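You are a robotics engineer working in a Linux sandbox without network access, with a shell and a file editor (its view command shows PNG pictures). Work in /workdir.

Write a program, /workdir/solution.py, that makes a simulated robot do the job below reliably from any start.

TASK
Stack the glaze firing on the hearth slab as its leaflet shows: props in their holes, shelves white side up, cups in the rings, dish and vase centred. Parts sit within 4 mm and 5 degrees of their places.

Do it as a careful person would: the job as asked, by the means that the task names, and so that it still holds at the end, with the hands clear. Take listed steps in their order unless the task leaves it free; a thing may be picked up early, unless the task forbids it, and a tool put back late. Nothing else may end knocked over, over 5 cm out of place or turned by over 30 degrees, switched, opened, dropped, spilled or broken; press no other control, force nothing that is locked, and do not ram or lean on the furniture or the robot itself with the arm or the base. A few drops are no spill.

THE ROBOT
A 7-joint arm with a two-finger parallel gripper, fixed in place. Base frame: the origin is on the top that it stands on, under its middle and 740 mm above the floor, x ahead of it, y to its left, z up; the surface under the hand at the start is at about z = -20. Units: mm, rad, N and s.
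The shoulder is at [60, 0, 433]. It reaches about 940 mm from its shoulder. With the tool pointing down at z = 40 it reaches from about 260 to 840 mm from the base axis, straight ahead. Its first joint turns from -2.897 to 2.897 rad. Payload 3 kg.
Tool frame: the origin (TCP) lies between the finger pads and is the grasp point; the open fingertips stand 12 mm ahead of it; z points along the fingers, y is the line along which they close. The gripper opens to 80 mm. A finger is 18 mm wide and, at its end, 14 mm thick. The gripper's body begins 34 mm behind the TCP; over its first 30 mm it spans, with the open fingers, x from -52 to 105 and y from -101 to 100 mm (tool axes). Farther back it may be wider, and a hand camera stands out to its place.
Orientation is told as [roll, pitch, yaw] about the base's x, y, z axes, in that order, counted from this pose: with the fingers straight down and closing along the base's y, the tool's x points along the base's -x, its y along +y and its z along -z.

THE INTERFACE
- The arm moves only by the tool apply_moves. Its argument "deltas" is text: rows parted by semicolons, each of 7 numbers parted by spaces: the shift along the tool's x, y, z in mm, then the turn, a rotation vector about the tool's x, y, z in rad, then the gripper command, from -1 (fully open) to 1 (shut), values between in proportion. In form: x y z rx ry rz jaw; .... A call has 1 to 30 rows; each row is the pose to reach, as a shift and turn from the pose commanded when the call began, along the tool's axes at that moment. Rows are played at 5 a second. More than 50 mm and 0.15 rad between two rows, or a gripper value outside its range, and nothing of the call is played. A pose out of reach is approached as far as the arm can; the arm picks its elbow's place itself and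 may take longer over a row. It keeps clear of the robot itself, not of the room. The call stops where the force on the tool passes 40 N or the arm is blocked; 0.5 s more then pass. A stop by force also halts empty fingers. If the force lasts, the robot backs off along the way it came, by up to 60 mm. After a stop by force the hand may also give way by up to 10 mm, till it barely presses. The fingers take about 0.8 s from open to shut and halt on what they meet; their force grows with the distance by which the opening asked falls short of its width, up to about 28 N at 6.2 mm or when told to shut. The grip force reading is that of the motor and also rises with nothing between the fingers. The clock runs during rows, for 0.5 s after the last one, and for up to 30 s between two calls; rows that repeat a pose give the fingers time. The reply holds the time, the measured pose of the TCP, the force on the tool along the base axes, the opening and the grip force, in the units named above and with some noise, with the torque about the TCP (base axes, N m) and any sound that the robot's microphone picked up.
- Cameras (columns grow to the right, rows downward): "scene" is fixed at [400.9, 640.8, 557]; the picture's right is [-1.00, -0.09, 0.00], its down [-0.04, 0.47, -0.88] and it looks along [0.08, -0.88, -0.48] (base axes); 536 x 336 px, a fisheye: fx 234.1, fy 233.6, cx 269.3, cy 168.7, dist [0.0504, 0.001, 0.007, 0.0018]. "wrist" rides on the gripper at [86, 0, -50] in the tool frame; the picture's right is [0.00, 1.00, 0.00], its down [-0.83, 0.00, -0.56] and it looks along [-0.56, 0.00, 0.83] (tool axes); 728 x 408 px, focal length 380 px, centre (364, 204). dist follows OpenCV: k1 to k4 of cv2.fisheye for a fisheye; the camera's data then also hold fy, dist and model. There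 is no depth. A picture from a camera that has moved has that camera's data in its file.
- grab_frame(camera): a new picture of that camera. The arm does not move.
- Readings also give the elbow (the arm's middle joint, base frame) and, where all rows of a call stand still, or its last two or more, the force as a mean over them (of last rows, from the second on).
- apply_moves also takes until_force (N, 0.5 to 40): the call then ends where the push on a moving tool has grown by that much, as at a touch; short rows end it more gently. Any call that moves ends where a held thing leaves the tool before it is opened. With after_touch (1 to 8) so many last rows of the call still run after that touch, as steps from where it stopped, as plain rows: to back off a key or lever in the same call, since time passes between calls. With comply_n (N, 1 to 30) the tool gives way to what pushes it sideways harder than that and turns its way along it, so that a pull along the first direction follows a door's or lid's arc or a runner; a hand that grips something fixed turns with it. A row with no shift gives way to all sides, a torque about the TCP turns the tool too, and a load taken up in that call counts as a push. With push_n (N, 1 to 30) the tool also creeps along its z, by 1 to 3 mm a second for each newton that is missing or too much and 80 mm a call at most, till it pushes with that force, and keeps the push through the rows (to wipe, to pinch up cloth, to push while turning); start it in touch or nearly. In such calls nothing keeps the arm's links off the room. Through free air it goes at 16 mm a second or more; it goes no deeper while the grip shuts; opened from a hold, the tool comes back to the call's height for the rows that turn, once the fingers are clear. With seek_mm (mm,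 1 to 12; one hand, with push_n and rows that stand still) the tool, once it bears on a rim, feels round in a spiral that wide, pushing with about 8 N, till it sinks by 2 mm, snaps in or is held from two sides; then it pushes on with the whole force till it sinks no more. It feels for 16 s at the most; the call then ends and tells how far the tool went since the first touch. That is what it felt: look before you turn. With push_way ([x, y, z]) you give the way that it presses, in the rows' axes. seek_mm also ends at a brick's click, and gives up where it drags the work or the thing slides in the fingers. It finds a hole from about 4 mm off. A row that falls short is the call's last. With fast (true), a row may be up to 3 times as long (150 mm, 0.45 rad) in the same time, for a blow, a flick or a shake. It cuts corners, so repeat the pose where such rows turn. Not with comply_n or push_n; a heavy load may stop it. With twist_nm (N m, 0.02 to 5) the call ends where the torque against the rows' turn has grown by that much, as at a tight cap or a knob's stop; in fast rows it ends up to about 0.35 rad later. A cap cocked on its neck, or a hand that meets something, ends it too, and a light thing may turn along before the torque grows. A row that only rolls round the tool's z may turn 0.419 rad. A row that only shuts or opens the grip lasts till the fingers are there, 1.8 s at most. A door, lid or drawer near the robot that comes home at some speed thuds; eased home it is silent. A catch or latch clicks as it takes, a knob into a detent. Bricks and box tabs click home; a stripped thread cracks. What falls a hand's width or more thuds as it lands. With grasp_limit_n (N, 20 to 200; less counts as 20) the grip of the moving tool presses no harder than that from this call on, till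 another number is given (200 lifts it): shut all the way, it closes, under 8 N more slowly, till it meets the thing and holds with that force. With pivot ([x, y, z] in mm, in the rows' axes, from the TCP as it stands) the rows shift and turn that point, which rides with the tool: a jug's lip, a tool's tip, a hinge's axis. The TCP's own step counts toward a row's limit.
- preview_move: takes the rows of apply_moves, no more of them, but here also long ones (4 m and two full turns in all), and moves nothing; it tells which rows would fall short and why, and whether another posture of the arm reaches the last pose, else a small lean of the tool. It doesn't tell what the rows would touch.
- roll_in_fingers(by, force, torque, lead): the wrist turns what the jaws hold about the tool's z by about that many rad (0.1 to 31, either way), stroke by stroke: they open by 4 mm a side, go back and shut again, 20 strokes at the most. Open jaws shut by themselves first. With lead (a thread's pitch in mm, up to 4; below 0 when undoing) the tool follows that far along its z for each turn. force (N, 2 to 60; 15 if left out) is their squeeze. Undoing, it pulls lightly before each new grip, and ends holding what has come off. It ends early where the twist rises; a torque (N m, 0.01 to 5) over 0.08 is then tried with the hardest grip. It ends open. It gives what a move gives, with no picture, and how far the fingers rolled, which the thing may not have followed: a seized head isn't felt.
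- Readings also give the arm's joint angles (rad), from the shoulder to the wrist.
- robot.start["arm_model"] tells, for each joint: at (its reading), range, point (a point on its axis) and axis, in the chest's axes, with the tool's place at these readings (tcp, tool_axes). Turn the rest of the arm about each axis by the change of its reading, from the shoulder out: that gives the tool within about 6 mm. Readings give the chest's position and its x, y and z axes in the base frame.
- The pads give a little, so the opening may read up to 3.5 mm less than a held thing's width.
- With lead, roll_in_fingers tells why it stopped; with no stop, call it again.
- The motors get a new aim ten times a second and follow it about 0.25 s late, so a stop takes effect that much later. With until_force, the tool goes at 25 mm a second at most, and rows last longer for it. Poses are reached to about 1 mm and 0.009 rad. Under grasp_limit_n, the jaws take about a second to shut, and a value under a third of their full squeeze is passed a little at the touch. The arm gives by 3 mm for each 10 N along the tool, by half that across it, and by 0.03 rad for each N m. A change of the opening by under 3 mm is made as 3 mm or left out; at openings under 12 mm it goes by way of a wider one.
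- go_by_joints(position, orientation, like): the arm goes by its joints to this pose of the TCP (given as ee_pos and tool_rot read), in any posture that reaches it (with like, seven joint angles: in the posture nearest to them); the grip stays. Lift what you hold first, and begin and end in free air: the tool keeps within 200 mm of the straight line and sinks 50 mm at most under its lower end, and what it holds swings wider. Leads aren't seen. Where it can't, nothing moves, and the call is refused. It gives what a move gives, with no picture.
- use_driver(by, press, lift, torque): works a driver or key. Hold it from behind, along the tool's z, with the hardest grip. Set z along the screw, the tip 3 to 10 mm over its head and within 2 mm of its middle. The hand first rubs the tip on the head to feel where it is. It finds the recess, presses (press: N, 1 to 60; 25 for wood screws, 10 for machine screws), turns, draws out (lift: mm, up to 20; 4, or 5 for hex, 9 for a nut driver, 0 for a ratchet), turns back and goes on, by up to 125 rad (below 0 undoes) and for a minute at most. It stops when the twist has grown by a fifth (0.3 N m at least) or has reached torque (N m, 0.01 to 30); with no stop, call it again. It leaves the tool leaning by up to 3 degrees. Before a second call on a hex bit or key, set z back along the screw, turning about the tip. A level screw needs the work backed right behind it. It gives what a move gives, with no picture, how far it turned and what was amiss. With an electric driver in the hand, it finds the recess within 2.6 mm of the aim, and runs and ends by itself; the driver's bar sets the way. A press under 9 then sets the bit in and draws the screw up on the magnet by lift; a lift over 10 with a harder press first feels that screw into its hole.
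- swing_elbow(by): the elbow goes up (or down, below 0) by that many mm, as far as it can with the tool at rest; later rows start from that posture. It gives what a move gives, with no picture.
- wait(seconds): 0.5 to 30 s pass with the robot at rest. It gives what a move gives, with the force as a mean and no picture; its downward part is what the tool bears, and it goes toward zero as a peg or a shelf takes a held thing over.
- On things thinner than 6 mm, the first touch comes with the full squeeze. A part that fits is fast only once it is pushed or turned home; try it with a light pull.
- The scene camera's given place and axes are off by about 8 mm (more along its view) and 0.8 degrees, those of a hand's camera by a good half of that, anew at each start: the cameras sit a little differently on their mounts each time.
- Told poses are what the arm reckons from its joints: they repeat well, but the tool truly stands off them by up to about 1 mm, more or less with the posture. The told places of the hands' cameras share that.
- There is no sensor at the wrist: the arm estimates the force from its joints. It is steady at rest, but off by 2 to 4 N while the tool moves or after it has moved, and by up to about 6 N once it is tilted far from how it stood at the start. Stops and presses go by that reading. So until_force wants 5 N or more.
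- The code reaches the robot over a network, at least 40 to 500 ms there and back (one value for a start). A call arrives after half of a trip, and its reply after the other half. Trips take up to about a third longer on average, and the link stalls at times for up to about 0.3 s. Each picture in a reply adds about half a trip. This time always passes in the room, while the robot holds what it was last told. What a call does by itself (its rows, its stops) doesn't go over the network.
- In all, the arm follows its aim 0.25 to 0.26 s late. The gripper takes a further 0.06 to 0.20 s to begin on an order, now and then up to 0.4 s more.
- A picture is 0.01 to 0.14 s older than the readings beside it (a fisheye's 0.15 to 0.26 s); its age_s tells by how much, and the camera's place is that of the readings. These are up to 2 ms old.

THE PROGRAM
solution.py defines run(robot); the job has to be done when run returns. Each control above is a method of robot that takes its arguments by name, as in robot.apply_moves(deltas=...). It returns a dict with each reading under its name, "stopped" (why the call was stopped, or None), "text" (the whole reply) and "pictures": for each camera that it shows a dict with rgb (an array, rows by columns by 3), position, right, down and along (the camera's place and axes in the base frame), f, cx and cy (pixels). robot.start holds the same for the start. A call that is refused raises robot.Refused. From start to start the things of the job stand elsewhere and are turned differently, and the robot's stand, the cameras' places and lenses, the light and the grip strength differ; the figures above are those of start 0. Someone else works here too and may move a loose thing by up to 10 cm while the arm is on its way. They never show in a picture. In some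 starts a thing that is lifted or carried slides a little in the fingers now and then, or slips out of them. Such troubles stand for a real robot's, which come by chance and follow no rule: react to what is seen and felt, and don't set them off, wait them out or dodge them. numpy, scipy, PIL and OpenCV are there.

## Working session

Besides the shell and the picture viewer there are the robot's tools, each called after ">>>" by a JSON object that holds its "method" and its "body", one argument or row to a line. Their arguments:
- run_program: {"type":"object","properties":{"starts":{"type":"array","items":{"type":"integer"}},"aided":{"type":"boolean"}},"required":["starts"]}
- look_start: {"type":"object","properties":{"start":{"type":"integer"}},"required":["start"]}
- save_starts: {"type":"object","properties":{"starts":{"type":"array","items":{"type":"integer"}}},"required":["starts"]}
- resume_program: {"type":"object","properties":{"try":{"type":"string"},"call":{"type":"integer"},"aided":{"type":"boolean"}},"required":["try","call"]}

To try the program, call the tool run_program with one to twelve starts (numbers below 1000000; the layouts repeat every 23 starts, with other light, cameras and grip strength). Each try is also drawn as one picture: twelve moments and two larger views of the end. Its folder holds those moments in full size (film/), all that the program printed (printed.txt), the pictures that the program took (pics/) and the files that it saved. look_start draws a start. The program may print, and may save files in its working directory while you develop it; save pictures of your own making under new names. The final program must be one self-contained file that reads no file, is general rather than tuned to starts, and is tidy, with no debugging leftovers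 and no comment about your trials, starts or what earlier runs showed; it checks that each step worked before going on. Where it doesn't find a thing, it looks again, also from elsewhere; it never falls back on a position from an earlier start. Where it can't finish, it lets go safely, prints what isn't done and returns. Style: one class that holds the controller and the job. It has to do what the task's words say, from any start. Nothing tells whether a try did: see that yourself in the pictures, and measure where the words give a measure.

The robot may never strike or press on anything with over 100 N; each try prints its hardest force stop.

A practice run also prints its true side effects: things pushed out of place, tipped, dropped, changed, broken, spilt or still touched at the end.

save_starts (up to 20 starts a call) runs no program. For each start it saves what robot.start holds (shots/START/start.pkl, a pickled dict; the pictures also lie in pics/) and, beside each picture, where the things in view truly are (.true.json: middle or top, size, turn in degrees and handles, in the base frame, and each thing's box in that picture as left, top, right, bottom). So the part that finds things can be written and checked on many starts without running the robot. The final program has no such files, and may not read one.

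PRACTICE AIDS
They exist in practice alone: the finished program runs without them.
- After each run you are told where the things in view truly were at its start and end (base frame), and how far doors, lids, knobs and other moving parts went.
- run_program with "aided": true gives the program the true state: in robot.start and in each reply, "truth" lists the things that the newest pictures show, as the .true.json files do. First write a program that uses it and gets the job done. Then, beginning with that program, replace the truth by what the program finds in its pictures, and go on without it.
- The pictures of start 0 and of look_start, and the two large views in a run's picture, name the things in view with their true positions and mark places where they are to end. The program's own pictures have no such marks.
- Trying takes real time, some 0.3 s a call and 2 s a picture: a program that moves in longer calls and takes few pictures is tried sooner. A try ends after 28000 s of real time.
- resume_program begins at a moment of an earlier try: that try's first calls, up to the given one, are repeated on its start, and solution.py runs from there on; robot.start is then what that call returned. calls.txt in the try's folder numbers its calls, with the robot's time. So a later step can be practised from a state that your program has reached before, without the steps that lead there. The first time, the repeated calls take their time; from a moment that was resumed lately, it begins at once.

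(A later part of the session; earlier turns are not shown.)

View /workdir/tmp/m1.png

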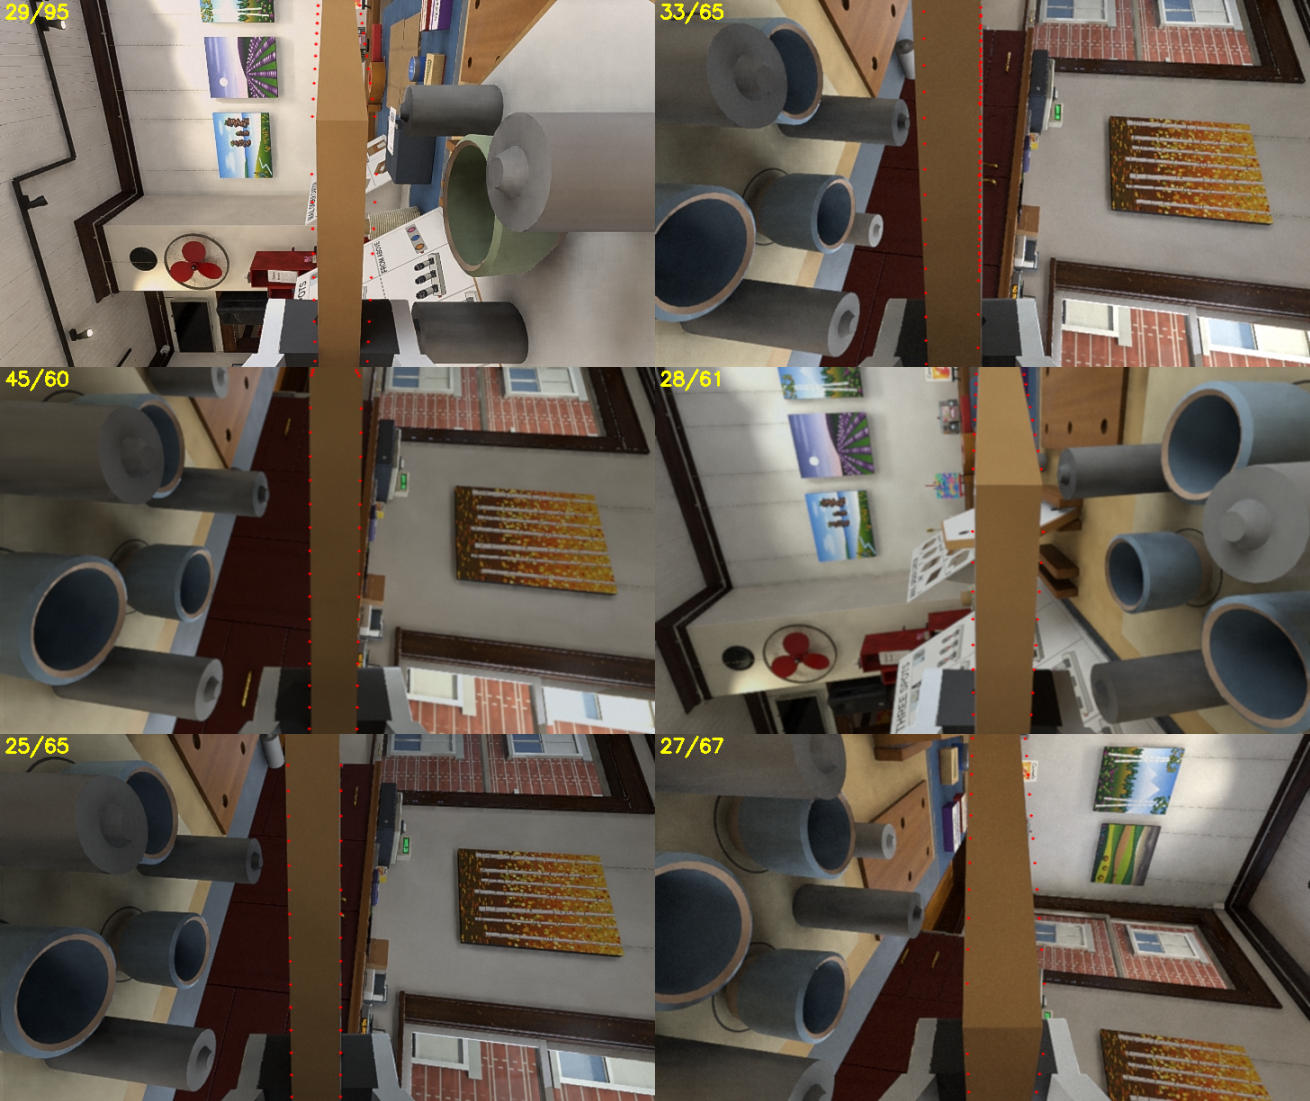

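```bash
cd /workdir; wc -l src/*; cat src/p0_head* src/p1_geom*
```

```text
   22 src/p0_head.py
  301 src/p1_geom.py
  253 src/p2_vision.py
  305 src/p2b_find.py
  323 src/p3_plan.py
  509 src/p4_ctrl.py
    2 src/p5_run.py
 1715 total
"""Stacks a glaze firing on the hearth slab, in the order that its leaflet shows.

The hand camera is calibrated on the slab's rings and holes, and the parts are found by
fitting their outlines to several pictures. Every grasp and set-down is planned against a
model of the arm and the bench, and is looked at again before the job goes on.

Units are mm and rad. A pose is a position and a matrix whose columns are its axes. The
board's frame has x along the board towards the shelf racks and y towards the leaflet.
"""
import contextlib
import functools
import itertools
from types import SimpleNamespace as Record

import cv2
import numpy as np
from scipy import ndimage
from scipy.spatial.transform import Rotation

UP = np.array([0.0, 0.0, 1.0])
DEG = np.pi / 180

# ---------------------------------------------------------------- geometry


def norm(v):
    return np.linalg.norm(v, axis=-1)


def unit(v):
    return v / np.maximum(norm(v), 1e-9)[..., None]


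def rot(axis, angle):
    """Rotation matrices about the x, y or z axis (0, 1, 2)."""
    c, s = np.cos(angle), np.sin(angle)
    i, j = (axis + 1) % 3, (axis + 2) % 3
    R = np.zeros(np.shape(angle) + (3, 3))
    R[..., axis, axis] = 1
    R[..., i, i], R[..., j, j], R[..., j, i], R[..., i, j] = c, c, s, -s
    return R


def turn(vector):
    return Rotation.from_rotvec(vector).as_matrix()


def turn_of(R):
    return Rotation.from_matrix(R).as_rotvec()


def frame_along(axis):
    """Axes whose z is the given direction and whose x is level."""
    z = unit(np.asarray(axis, float))
    x = unit(np.cross(UP, z)) if abs(z[2]) < 0.99999 else np.array([1.0, 0, 0])
    x = unit(x - z * (x @ z))
    return np.column_stack([x, np.cross(z, x), z])


def heading(angle):
    return np.stack([np.cos(angle), np.sin(angle), np.zeros(np.shape(angle))], -1)


def tilt_of(axis):
    return np.arccos(np.clip(axis[..., 2], -1, 1))


def body(kind, pos, R, **more):
    return Record(kind=kind, pos=np.array(pos, float), R=np.array(R, float), **more)


def to_world(frame, points):
    return np.asarray(points, float) @ frame.R.T + frame.pos


def to_local(frame, points):
    return (np.asarray(points, float) - frame.pos) @ frame.R


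def carried(frame, thing):
    """A thing given in a frame's axes, in the axes that this frame is given in."""
    return body(thing.kind, to_world(frame, thing.pos), frame.R @ thing.R)


def relative(frame, thing):
    return body(thing.kind, to_local(frame, thing.pos), frame.R.T @ thing.R)


def shifted(pose, by):
    return body(pose.kind, pose.pos + by, pose.R)


def backed(tool, by):
    return shifted(tool, -by * tool.R[..., 2])


def inverse(pose, kind):
    return body(kind, -pose.pos @ pose.R, pose.R.T)


# ---------------------------------------------------------------- the kit and its bench

TABLE_Z, BOARD_Z, HOLDER_Z, SLAB_Z = -20.0, -8.0, -2.0, 17.0
SLAB_CORNERS = np.array([(100, 105, 0), (-100, 105, 0), (-100, -95, 0), (100, -95, 0)], float)
PEG, BARE_FOOT = 4.0, 9.0
HOLE_RADIUS, RING_RADIUS = 7.0, 22.1
SHELF_FLAT, COAT_FLAT, SHELF_HALF, SHELF_HOLE = 79.7, 76.5, 5.07, 6.3
HOLES = 64.0 * heading(np.radians([90, 210, 330]))
RINGS = 46.0 * heading(np.radians([30, 150, 270]))
RACK_X, RACK_YS, RACK_TILT = 285.0, (48.0, 133.0), 80 * DEG


def prop_profile(length):
    return [(0, 0), (3.5, 0), (6, PEG), (13.5, PEG), (13.5, length - PEG), (6, length - PEG),
            (3.5, length), (0, length)]


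def centred(profile):
    profile = np.array(profile, float)
    return profile - [0, profile[:, 1].max() / 2]


# The round parts as (radius, height) from the middle of the foot over the rim, about their middle.
PROFILES = {
    "tall": centred(prop_profile(78)),
    "short": centred(prop_profile(53)),
    "cup": centred([(0, 0), (15.5, 0), (19.4, BARE_FOOT), (21.2, 13.3), (22.4, 39.4), (21.2, 41), (18.7, 41),
                    (17.5, 39.4), (17, 30)]),
    "dish": centred([(0, 0), (18.3, 0), (27.0, 12), (28.7, 29.4), (25.5, 30), (24.1, 29.2), (23, 20)]),
    "vase": centred([(0, 0), (18.2, 0), (27.1, 18.5), (26.5, 40.7), (15.3, 65.5), (17.4, 81.3), (14, 82),
                     (12.4, 81.3), (11.5, 72)]),
}
RIMS = {"tall": (3, 4), "short": (3, 4), "cup": (1, 2, 7), "dish": (5,), "vase": (7,)}
PROPS = ("tall", "short")
HALF = {kind: profile[:, 1].max() for kind, profile in PROFILES.items()}
COUNTS = {"tall": 3, "short": 3, "cup": 3, "dish": 1, "vase": 1, "shelf": 2}


def radius_at(kind, height):
    """The outer radius of a round part at a height along its axis."""
    profile = PROFILES[kind]
    wall = profile[1:np.argmax(profile[:, 1]) + 1]
    return np.interp(height, wall[:, 1] + 1e-6 * np.arange(len(wall)), wall[:, 0])


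def block(frame, low, high, name="furniture"):
    low, high = np.array(low, float), np.array(high, float)
    return body("block", to_world(frame, (low + high) / 2), frame.R, half=(high - low) / 2, name=name)


def furniture(board, slab):
    """The slab and all that stands fixed on and beside the bench, as blocks."""
    leaflet = body("frame", to_world(board, [0, 186, TABLE_Z]), board.R @ rot(0, -30 * DEG))
    return [
        block(board, [-456, -252, -200], [1200, 420, TABLE_Z], "table"),
        block(board, [-400, -160, -60], [400, 160, BOARD_Z], "board"),
        block(board, [165, -150, -60], [375, -30, HOLDER_Z], "holder"),
        block(slab, SLAB_CORNERS[2] - 80 * UP, SLAB_CORNERS[0], "slab"),
        *[block(board, [RACK_X - 50, y - 33, -60], [RACK_X + 50, y + 6, 22], "rack") for y in RACK_YS],
        block(leaflet, [-435, 0, 0], [435, 30, 308], "leaflet"),
        block(board, [498, -190, -60], [700, 0, 8], "boxes"),
        block(board, [500, 45, -60], [700, 180, 58], "feeder"),
        block(board, [520, 180, -60], [1200, 420, 130], "twine"),
        block(board, [-1500, -300, -200], [-520, 1200, 400], "workbench"),
    ]


def distance(thing, points):
    """The signed distance from points to a block, a shelf or a round part."""
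    p = to_local(thing, points)
    if thing.kind == "block":
        d = np.abs(p) - thing.half
        return norm(np.maximum(d, 0)) + np.minimum(d.max(-1), 0)
    x, y, z = np.abs(p[..., 0]), np.abs(p[..., 1]), p[..., 2]
    if thing.kind == "shelf":
        out, over = np.maximum(x, 0.5 * x + 0.866 * y) - SHELF_FLAT, np.abs(z) - SHELF_HALF
    elif thing.kind in PROPS:
        peg = np.hypot(np.maximum(np.hypot(x, y) - 4, 0), np.maximum(np.abs(z) - HALF[thing.kind], 0))
        out, over = np.hypot(x, y) - 13.5, np.abs(z) - HALF[thing.kind] + PEG
        return np.minimum(peg, np.hypot(np.maximum(out, 0), np.maximum(over, 0))
                          + np.minimum(np.maximum(out, over), 0))
    else:
        out, over = np.hypot(x, y) - radius_at(thing.kind, z), np.abs(z) - HALF[thing.kind]
    return np.hypot(np.maximum(out, 0), np.maximum(over, 0)) + np.minimum(np.maximum(out, over), 0)


def skin(thing):
    """Points that cover a part's surface."""
    if thing.kind == "shelf":
        corners = SHELF_FLAT / 0.866 * heading((30 + 60 * np.arange(7)) * DEG)
        rim = np.concatenate([np.linspace(a, b, 7)[:-1] for a, b in zip(corners, corners[1:])])
        local = np.concatenate([rim + SHELF_HALF * UP, rim - SHELF_HALF * UP, rim[::2] * 0.65, rim[::6] * 0.3])
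    else:
        half = HALF[thing.kind] - (PEG if thing.kind in PROPS else 0)
        circle = heading(np.arange(12) * 30 * DEG)
        heights = np.linspace(0.01 - half, half - 0.01, int(half / 8) + 2)
        local = np.concatenate([circle * radius_at(thing.kind, h) + h * UP for h in heights]
                               + [np.outer([-1, 1], UP) * HALF[thing.kind]])
    return to_world(thing, local)


# ---------------------------------------------------------------- the arm

SHOULDER = np.array([60.0, 0.0, 433.0])
UPPER_ARM, FOREARM, WRIST = np.array([[82.5, 0, 316], [-82.5, 0, 384], [-88, 0, 207]])
JOINT_LOW = np.array([-2.0, -1.2, -2.8, 0.16, -2.8, -0.52, -3.58])
JOINT_HIGH = np.array([2.8, 1.67, 2.8, 2.9, 2.8, 3.05, 2.02])
STRETCHED = 0.56
TOOL_DOWN = np.diag([-1.0, 1.0, -1.0])
CAMERA_AT = np.array([86.0, 0.0, -50.0])
CAMERA_AXES = rot(1, -34.25 * DEG) @ rot(2, 90 * DEG)


def balls(xs, ys, zs, radius):
    return [(x, y, z, radius) for x in xs for y in ys for z in zs]


# Balls (x, y, z, radius) that cover the links, each in its own frame, and the hand in the tool's.
LINK_BALLS = [np.array(link, float) for link in (
    balls([0], [0, 55], [0], 57) + [(-40, 25, -50, 58), (-82, 0, -100, 58), (-82, 0, -190, 60)],
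    [(0, -55, 0, 57), (-40, -25, 45, 58), (-82, 0, 100, 58)],
    [(0, 0, -220, 58), (0, 25, -180, 52), (0, 70, -130, 40), (0, 85, -70, 42), (0, 75, 0, 57)],
    [(0, 0, 0, 54), (-45, 0, 0, 52), (-88, 0, -35, 52), (-88, 0, 10, 50)])]
HAND_BALLS = np.array(
    balls([-9, 9], np.linspace(-91, 91, 14), [-44], 10) + balls([-12, 12], np.linspace(-87, 87, 10), [-60], 14)
    + balls([-13, 13], np.linspace(-86, 86, 8), [-79], 16) + balls([0], [55, 75, 94], [-99], 12)
    + [(0, 0, -108, 36), (0, 0, -138, 48)] + balls([-24, 24], [-52, -78], [-123], 23)
    + balls([-40], [-7, 7], [-55, -76], 15) + [(95, 0, -63, 21), (70, 0, -78, 10), (48, 0, -88, 10)], float)
FINGER_BALLS = np.array([(x, y, z, 3) for x in (-6.5, 0, 6.5) for y, z in (
    (3, 9), (11, 9), (3, -2), (13, 1), (16, -6), (20, -14), (23, -22), (23, -31), (5, -14))], float)


def chain(q):
    """The frames (origin, axes) of the upper arm, forearm, forearm's end, wrist and tool."""
    R3 = rot(2, q[..., 0]) @ rot(1, q[..., 1]) @ rot(2, q[..., 2])
    R4 = R3 @ rot(1, q[..., 3])
    R5 = R4 @ rot(2, q[..., 4])
    R6 = R5 @ rot(1, q[..., 5])
    elbow = SHOULDER + R3 @ UPPER_ARM
    wrist = elbow + R4 @ FOREARM
    return (elbow, R3), (elbow, R4), (wrist, R5), (wrist, R6), (wrist + R6 @ WRIST, R6 @ rot(2, q[..., 6]))


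def tool_at(q):
    return body("tool", *chain(q)[-1])


def postures(tool):
    """The arm's postures that give a pose of the tool, one for each of many angles of the last joint."""
    q7 = np.linspace(JOINT_LOW[6], JOINT_HIGH[6], 140)
    R6 = tool.R @ rot(2, -q7)
    span = tool.pos - R6 @ WRIST - SHOULDER
    upper, fore = norm(UPPER_ARM), norm(FOREARM)
    bend = (norm(span) ** 2 - upper ** 2 - fore ** 2) / (2 * upper * fore)
    q4 = np.arccos(np.clip(bend, -1, 1)) + np.arctan2(82.5, 316) + np.arctan2(82.5, 384)
    in4, in6 = rot(1, -q4) @ UPPER_ARM + FOREARM, np.einsum("nji,nj->ni", R6, span)
    sine = -in6[:, 1] / in4[:, 0]
    ok = (np.abs(bend) < 1) & (np.abs(sine) < 1)
    q7, R6, q4, in4, in6, sine = (a[ok] for a in (q7, R6, q4, in4, in6, sine))
    found = []
    for q5 in (np.arcsin(sine), np.pi - np.arcsin(sine)):
        q6 = np.arctan2(in4[:, 0] * np.cos(q5), in4[:, 2]) - np.arctan2(in6[:, 0], in6[:, 2])
        R3 = R6 @ rot(1, -q6) @ rot(2, -q5) @ rot(1, -q4)
        q1, q3 = np.arctan2(R3[:, 1, 2], R3[:, 0, 2]), np.arctan2(R3[:, 2, 1], -R3[:, 2, 0])
        q2 = tilt_of(R3[:, :, 2])
        found += [np.c_[q1, q2, q3, q4, q5, q6, q7], np.c_[q1 + np.pi, -q2, q3 + np.pi, q4, q5, q6, q7]]
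    middle = (JOINT_LOW + JOINT_HIGH) / 2
    q = (np.vstack(found) - middle + np.pi) % (2 * np.pi) - np.pi + middle
    return q[within_limits(q) & (np.abs(q[:, 2]) < 1.9)]


def within_limits(q):
    return ((q > JOINT_LOW) & (q < JOINT_HIGH)).all(-1)


def follow(q, tool):
    """The posture that the least joint motion from q gives for a nearby pose, or None."""
    for _ in range(25):
        (elbow, R3), (_, R4), (wrist, R5), _, (tcp, R) = chain(q)
        miss = np.r_[tool.pos - tcp, 200 * turn_of(tool.R @ R.T)]
        if norm(miss) < 0.05:
            return q if within_limits(q) else None
        axes = np.array([UP, heading(q[0] + np.pi / 2), R3[:, 2], R3[:, 1], R4[:, 2], R5[:, 1], R[:, 2]])
        pivots = np.array([SHOULDER, SHOULDER, SHOULDER, elbow, wrist, wrist, tcp])
        J = np.hstack([np.cross(axes, tcp - pivots), 200 * axes]).T
        step = J.T @ np.linalg.solve(J @ J.T + 4 * np.eye(6), miss)
        q = q + step * min(1, 0.15 / np.abs(step).max())
    return None


def hand_balls(opening, load=None):
    """The balls of the hand and its fingers, with the surface of a load given in the tool's axes."""
    finger = FINGER_BALLS + [0, opening / 2, 0, 0]
    parts = [HAND_BALLS, finger, finger * [1, -1, 1, 1]]
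    if load is not None:
        parts.append(np.pad(skin(load), ((0, 0), (0, 1))))
    return np.vstack(parts)


def gap(pos, R, cover, obstacles):
    """For each of many poses, how far its balls keep from the obstacles (60 mm at the most)."""
    points = pos[..., None, :] + cover[:, :3] @ np.swapaxes(R, -1, -2)
    shape = points.shape[:-2]
    points = points.reshape(-1, len(cover), 3)
    middles = points.mean(1)
    extent = (norm(cover[:, :3] - cover[:, :3].mean(0)) + cover[:, 3]).max()
    least = np.full(len(points), 60.0)
    for thing in obstacles:
        near = distance(thing, middles) - extent < least
        if near.any():
            least[near] = np.minimum(least[near], (distance(thing, points[near]) - cover[:, 3]).min(1))
    return least.reshape(shape)


def arm_gap(q, obstacles):
    return np.min([gap(o, R, cover, obstacles) for (o, R), cover in zip(chain(q), LINK_BALLS)], 0)


def told_tool(picture):
    """The tool's pose that goes with a hand camera's told place."""
    R = Rotation.from_matrix(np.column_stack([picture["right"], picture["down"], picture["along"]])).as_matrix()
    R = R @ CAMERA_AXES.T
    return body("tool", picture["position"] - R @ CAMERA_AT, R)
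```

```bash
cd /workdir; cat src/p2_vision* 
```

```text
# ---------------------------------------------------------------- seeing

STEP, LINE, RIM = 0, 1, 2


def camera_of(view, mount):
    """A picture's camera, with the mount's error: a shift, a turn and a change of focal length."""
    return body("camera", to_world(view.tool, CAMERA_AT + mount[:3]), view.tool.R @ CAMERA_AXES @ turn(mount[3:6]),
                f=view.f + mount[6], centre=view.centre)


def project(camera, points):
    p = to_local(camera, points)
    return np.where(p[..., 2:] > 15, p[..., :2] / np.maximum(p[..., 2:], 15) * camera.f + camera.centre, -1e4)


def in_frame(camera, pixels, border=2):
    return (np.abs(pixels - camera.centre) < camera.centre - border).all(-1)


def sample(image, pixels):
    pixels = pixels.astype(np.float32)
    return cv2.remap(image, pixels[..., 0], pixels[..., 1], cv2.INTER_LINEAR, borderMode=cv2.BORDER_REPLICATE)


def fingers(view):
    """The fingers as they stood in a picture, as blocks."""
    half = view.width / 2
    return [block(view.tool, [-x, min(a, b), low], [x, max(a, b), high], "finger")
            for x, thick, low, high in ((10, 16, -8, 13), (11, 22, -20, 3), (12, 28, -40, -10))
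            for a, b in ((half - 1.5, half + thick), (1.5 - half, -half - thick))]


def prisms(thing):
    """A thing as convex pieces: pairs of parallel faces, given by normals, middles and half gaps."""
    if thing.kind == "block":
        return [(np.eye(3), np.zeros(3), thing.half)]
    if thing.kind == "shelf":
        return [(np.vstack([heading(np.arange(3) * 60 * DEG), UP]), np.zeros(4), np.r_[[SHELF_FLAT] * 3, SHELF_HALF])]
    half = HALF[thing.kind]
    pieces = {"tall": [(4 - half, half - 4, 13.5), (-half, half, 5)], "cup": [(-half, half, 22)],
              "short": [(4 - half, half - 4, 13.5), (-half, half, 5)], "dish": [(-half, half, 28.5)],
              "vase": [(-half, 12, 27), (12, half, 18)]}[thing.kind]
    normals = np.vstack([heading(np.arange(4) * 45 * DEG), UP])
    return [(normals, np.r_[np.zeros(4), (low + high) / 2], np.r_[[radius] * 4, (high - low) / 2])
            for low, high, radius in pieces]


def first_hit(origin, rays, things, grow=0.0):
    """How many lengths each ray goes before it meets one of the things, and which that is (-1: none)."""
    lengths, which = np.full(rays.shape[:-1], np.inf), np.full(rays.shape[:-1], -1)
    for index, thing in enumerate(things):
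        more = grow if thing.kind != "block" or thing.name == "finger" else 0
        for normals, middles, halves in prisms(thing):
            slope = np.moveaxis(rays @ (thing.R @ normals.T), -1, 0) + 1e-9
            shape = (-1,) + (1,) * (rays.ndim - 1)
            centre = (middles - normals @ to_local(thing, origin)).reshape(shape) / slope
            spread = (halves + more).reshape(shape) / np.abs(slope)
            enter, leave = (centre - spread).max(0), (centre + spread).min(0)
            hit = (enter < leave) & (enter > 0) & (enter < lengths)
            lengths[hit], which[hit] = enter[hit], index
    return lengths, which


def in_sight(view, camera, points, others, grow=1.5):
    rays = points - camera.pos
    lengths, _ = first_hit(camera.pos, rays, others + fingers(view), grow)
    return in_frame(camera, project(camera, points)) & (lengths > 1 - 1.5 / norm(rays))


def circle(centre, radius, count):
    """Points on a level circle and its directions there."""
    angles = np.arange(count) * 2 * np.pi / count
    return centre + radius * heading(angles), heading(angles + np.pi / 2)


def segment(a, b, count):
    return a + np.linspace(0.06, 0.94, count)[:, None] * (b - a), np.tile(unit(b - a), (count, 1))


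def slab_marks():
    return ([(*circle(centre, RING_RADIUS, 28), LINE) for centre in RINGS]
            + [(*circle(centre, HOLE_RADIUS, 14), STEP) for centre in HOLES]
            + [(*segment(a, b, 14), STEP) for a, b in zip(SLAB_CORNERS, np.roll(SLAB_CORNERS, 1, 0))])


def shelf_marks(eye):
    marks, top = [], SHELF_HALF * UP
    for angle in np.arange(6) * 60 * DEG:
        a, b = heading(angle + np.array([-30, 30]) * DEG) / 0.866
        faces_eye, next_faces_eye = heading(angle + np.array([0, 60]) * DEG) @ eye > SHELF_FLAT
        for face in (top, -top):
            if faces_eye != ((eye - face) @ face > 0):
                marks.append((*segment(SHELF_FLAT * a + face, SHELF_FLAT * b + face, 18), STEP))
        if eye[2] > SHELF_HALF:
            marks.append((*segment(COAT_FLAT * a + top, COAT_FLAT * b + top, 12), STEP))
        if faces_eye != next_faces_eye:
            marks.append((*segment(SHELF_FLAT * b - 0.7 * top, SHELF_FLAT * b + 0.7 * top, 4), STEP))
    if abs(eye[2]) > 0.25 * norm(eye):
        marks += [(*circle(hole + np.sign(eye[2]) * top, SHELF_HOLE, 12), STEP) for hole in HOLES]
    return marks


@functools.lru_cache(None)
def section(kind):
    """A round part's cross-section, less a thin skin, at four cells a mm."""
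    half = np.vstack([PROFILES[kind], [0, PROFILES[kind][-1, 1]]])
    corners = (np.vstack([half, half[::-1] * [-1, 1]]) + 50) * 4
    return cv2.erode(cv2.fillPoly(np.zeros((400, 400), np.uint8), [corners.round().astype(np.int32)], 1), np.ones((3, 3)))


def inside(kind, points):
    cells = np.clip((np.stack([points[..., 2], norm(points[..., :2])]) + 50) * 4 + 0.5, 0, 399).astype(int)
    return section(kind)[cells[0], cells[1]] > 0


def round_marks(kind, eye):
    """The contour of a round part as seen from a point, and its rims."""
    profile, bearing, away = PROFILES[kind], np.arctan2(eye[1], eye[0]), max(np.hypot(*eye[:2]), 1e-3)
    normals = unit(np.diff(profile, axis=0))[:, ::-1] * [1, -1]
    swing = normals[:, 0] * away
    bias = normals[:, 1] * (eye[2] - profile[:-1, 1]) - normals[:, 0] * profile[:-1, 0]
    marks = []
    for j in np.flatnonzero(np.abs(bias) < np.abs(swing)):
        count = int(norm(profile[j + 1] - profile[j]) / 3.2)
        for angle in bearing + np.array([1, -1]) * np.arccos(-bias[j] / swing[j]):
            marks.append(segment(*(profile[j:j + 2, :1] * heading(angle) + profile[j:j + 2, 1:] * UP), count))
    for j in range(1, len(profile) - 1):
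        points, directions = circle(profile[j, 1] * UP, profile[j, 0], int(profile[j, 0] * 2.2))
        front = np.cos(np.arctan2(points[:, 1], points[:, 0]) - bearing)[:, None] * swing[j - 1:j + 1] > -bias[j - 1:j + 1]
        keep = front.any(1) if j in RIMS[kind] else front[:, 0] != front[:, 1]
        marks.append((points[keep], directions[keep]))
    points, directions = (np.vstack(column) for column in zip(*marks))
    steps = unit(eye - points)[:, None] * np.arange(1.5, 80, 1.5)[:, None]
    shown = ~inside(kind, points[:, None] + steps).any(1)
    inner = inside(kind, points[:, None] - steps).any(1)
    return [(points[shown & ~inner], directions[shown & ~inner], STEP), (points[shown & inner], directions[shown & inner], RIM)]


def outline(thing, camera):
    """The edges that a camera should see of a thing: points and directions in its axes, and their types."""
    eye = to_local(thing, camera.pos)
    marks = {"slab": slab_marks, "shelf": lambda: shelf_marks(eye)}.get(thing.kind, lambda: round_marks(thing.kind, eye))()
    points, directions, types = zip(*marks)
    return np.vstack(points), np.vstack(directions), np.repeat(types, [len(p) for p in points])


def find_edges(view, camera, thing, others, reach):
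    """Looks across a thing's expected edges, so many mm to both sides, for the edges in a picture."""
    points, directions, types = outline(thing, camera)
    world = to_world(thing, points)
    seen = in_sight(view, camera, world, others)
    if seen.sum() < 6:
        return None
    points, world, types = points[seen], world[seen], types[seen]
    pixels = project(camera, world)
    along = unit(project(camera, world + 0.1 * directions[seen] @ thing.R.T) - pixels)
    across = along[:, ::-1] * [1, -1]
    scale = camera.f / np.median(to_local(camera, world)[:, 2])
    span = max(reach * scale, 2.0)
    offsets = np.arange(-np.ceil(span) - 2, np.ceil(span) + 2.1, 0.5)
    line = pixels[:, None] + offsets[:, None] * across[:, None]
    profile = np.mean([sample(view.tone, line + side * along[:, None]) for side in (-1.3, 0, 1.3)], 0)
    step = norm(profile[:, 6:-2] - profile[:, 2:-6])
    grey = profile[..., 0]
    dip = 0.6 * np.minimum(grey[:, :-8], grey[:, 8:]) + 0.2 * (grey[:, :-8] + grey[:, 8:]) - grey[:, 4:-4]
    response = np.where((types == LINE)[:, None], dip, step)
    offsets = offsets[4:-4]
    peaks = (response[:, 1:-1] >= response[:, :-2]) & (response[:, 1:-1] > response[:, 2:])
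    merit = peaks * np.sqrt(np.maximum(response[:, 1:-1], 0)) * np.exp(-0.7 * (offsets[1:-1] / span) ** 2)
    best, rows = merit.argmax(1) + 1, np.arange(len(points))
    before, peak, after = (response[rows, best + k] for k in (-1, 0, 1))
    offset = offsets[best] + 0.25 * np.clip((after - before) / np.maximum(2 * peak - before - after, 1e-6), -1, 1)
    return Record(view=view, points=points, across=across, pixels=pixels + offset[:, None] * across, scale=scale,
                  weight=np.clip(peak / view.grain - 2.5, 0, 2.5) / 2.5 * (merit.max(1) > 0), types=types)


def fit(thing, views, mount, others, slack, reaches, axes=np.eye(3), mount_slack=None):
    """Moves a thing, and the camera's mount if it is given slack, till its edges lie on those seen.

    `slack` tells how far it may shift along and turn about each of `axes`. The result holds the
    thing, the mount, how many edge points were in sight and the share of them that was met.
    """
    slack = np.array(slack if mount_slack is None else [*slack, *mount_slack], float)

    def apply(x):
        x = x * slack
        moved = body(thing.kind, thing.pos + axes @ x[:3], turn(axes @ x[3:6]) @ thing.R)
        return moved, mount if mount_slack is None else mount + x[6:]

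    def misses(x, found):
        moved, mounted = apply(x)
        return np.concatenate([((project(camera_of(e.view, mounted), to_world(moved, e.points)) - e.pixels)
                                * e.across).sum(1) for e in found])

    x, met, found = np.zeros(len(slack)), np.zeros(0), []
    for reach in reaches:
        moved, mounted = apply(x)
        found = [find_edges(view, camera_of(view, mounted), moved, others, reach) for view in views]
        found = [edges for edges in found if edges]
        if not found:
            break
        weight = np.concatenate([edges.weight for edges in found])
        scale = np.concatenate([np.full(len(edges.points), edges.scale) for edges in found])
        miss = misses(x, found)
        J = np.array([misses(x + 1e-3 * e, found) - miss for e in np.eye(len(x))]).T / 1e-3
        change = np.zeros(len(x))
        for soft in (0.6, 0.4, 0.25, 0.2, 0.2):
            width = np.maximum(soft * reach * scale, 0.6)
            w = weight / (1 + ((miss + J @ change) / width) ** 2) ** 2 / (1 + width ** 2)
            change = -np.linalg.solve(J.T @ (J * w[:, None]) + np.eye(len(x)), J.T @ (w * miss) + x)
        x += change
        met = weight * (np.abs(miss + J @ change) < np.maximum(0.6 * scale, 1.0))
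    moved, mounted = apply(x)
    return Record(thing=moved, mount=mounted, count=len(met), share=met.mean() if len(met) else 0.0, edges=found,
                  met=met)


def develop(view):
    """Adds a picture's tones (lightness and two colour differences) and the grain of their steps."""
    rgb = np.sqrt(cv2.GaussianBlur(view.rgb.astype(np.float32), (0, 0), 0.6) + 4)
    view.tone = rgb @ np.array([[1 / 3, 1 / 3, 1 / 3], [0.9, 0, -0.9], [-0.45, 0.9, -0.45]], np.float32).T
    view.grain = max(np.percentile(norm(view.tone[::3, 2:] - view.tone[::3, :-2]), 35), 0.03)
    return view


def spot_slab(view, mount):
    """The slab's pose as its rings and holes show in one picture, or None."""
    camera, pitch = camera_of(view, mount), 2.0
    grey = view.tone[..., 0] ** 2
    dark = np.minimum(1 - grey / cv2.morphologyEx(grey, cv2.MORPH_CLOSE, np.ones((25, 25))), 0.25)
    ticks = np.arange(-300, 301) * pitch
    middle = camera.pos + 200 * camera.R[:, 2]
    plane = np.stack(np.broadcast_arrays(middle[0] + ticks, middle[1] + ticks[:, None], SLAB_Z), -1)
    plan = sample(cv2.GaussianBlur(dark, (0, 0), 1), project(camera, plane)) * in_sight(view, camera, plane, [], 5)
    plan = cv2.GaussianBlur(plan, (0, 0), 0.8) + 0.01 * np.random.default_rng(0).random(plan.shape, np.float32)
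    patch = plane[262:339, 262:339] - plane[300, 300]
    best = (0.4, None, None)
    for yaw in np.arange(0, 120, 4) * DEG:
        p = (patch @ rot(2, yaw))[..., None, :]
        marks = (0.6 * np.exp(-((norm(p - RINGS) - RING_RADIUS) / 3.5) ** 2) + (norm(p - HOLES) < 7.5)).sum(-1)
        _, score, _, (column, row) = cv2.minMaxLoc(cv2.matchTemplate(plan, marks.astype(np.float32), cv2.TM_CCOEFF_NORMED))
        best = max(best, (score, plane[row + 38, column + 38], yaw), key=lambda entry: entry[0])
    if best[1] is None:
        return None
    fits = [fit(body("slab", best[1], rot(2, best[2] + third * 120 * DEG)), [view], mount, [],
                (10, 10, 15, 0.02, 0.02, 0.1), (5, 3, 2, 1.5)) for third in range(3)]
    found = max(fits, key=lambda f: f.met.sum())
    if found.share < 0.5 or found.count < 90:
        return None
    yaw = np.arctan2(found.thing.R[1, 0], found.thing.R[0, 0])
    return body("slab", [*found.thing.pos[:2], SLAB_Z], rot(2, yaw))
```

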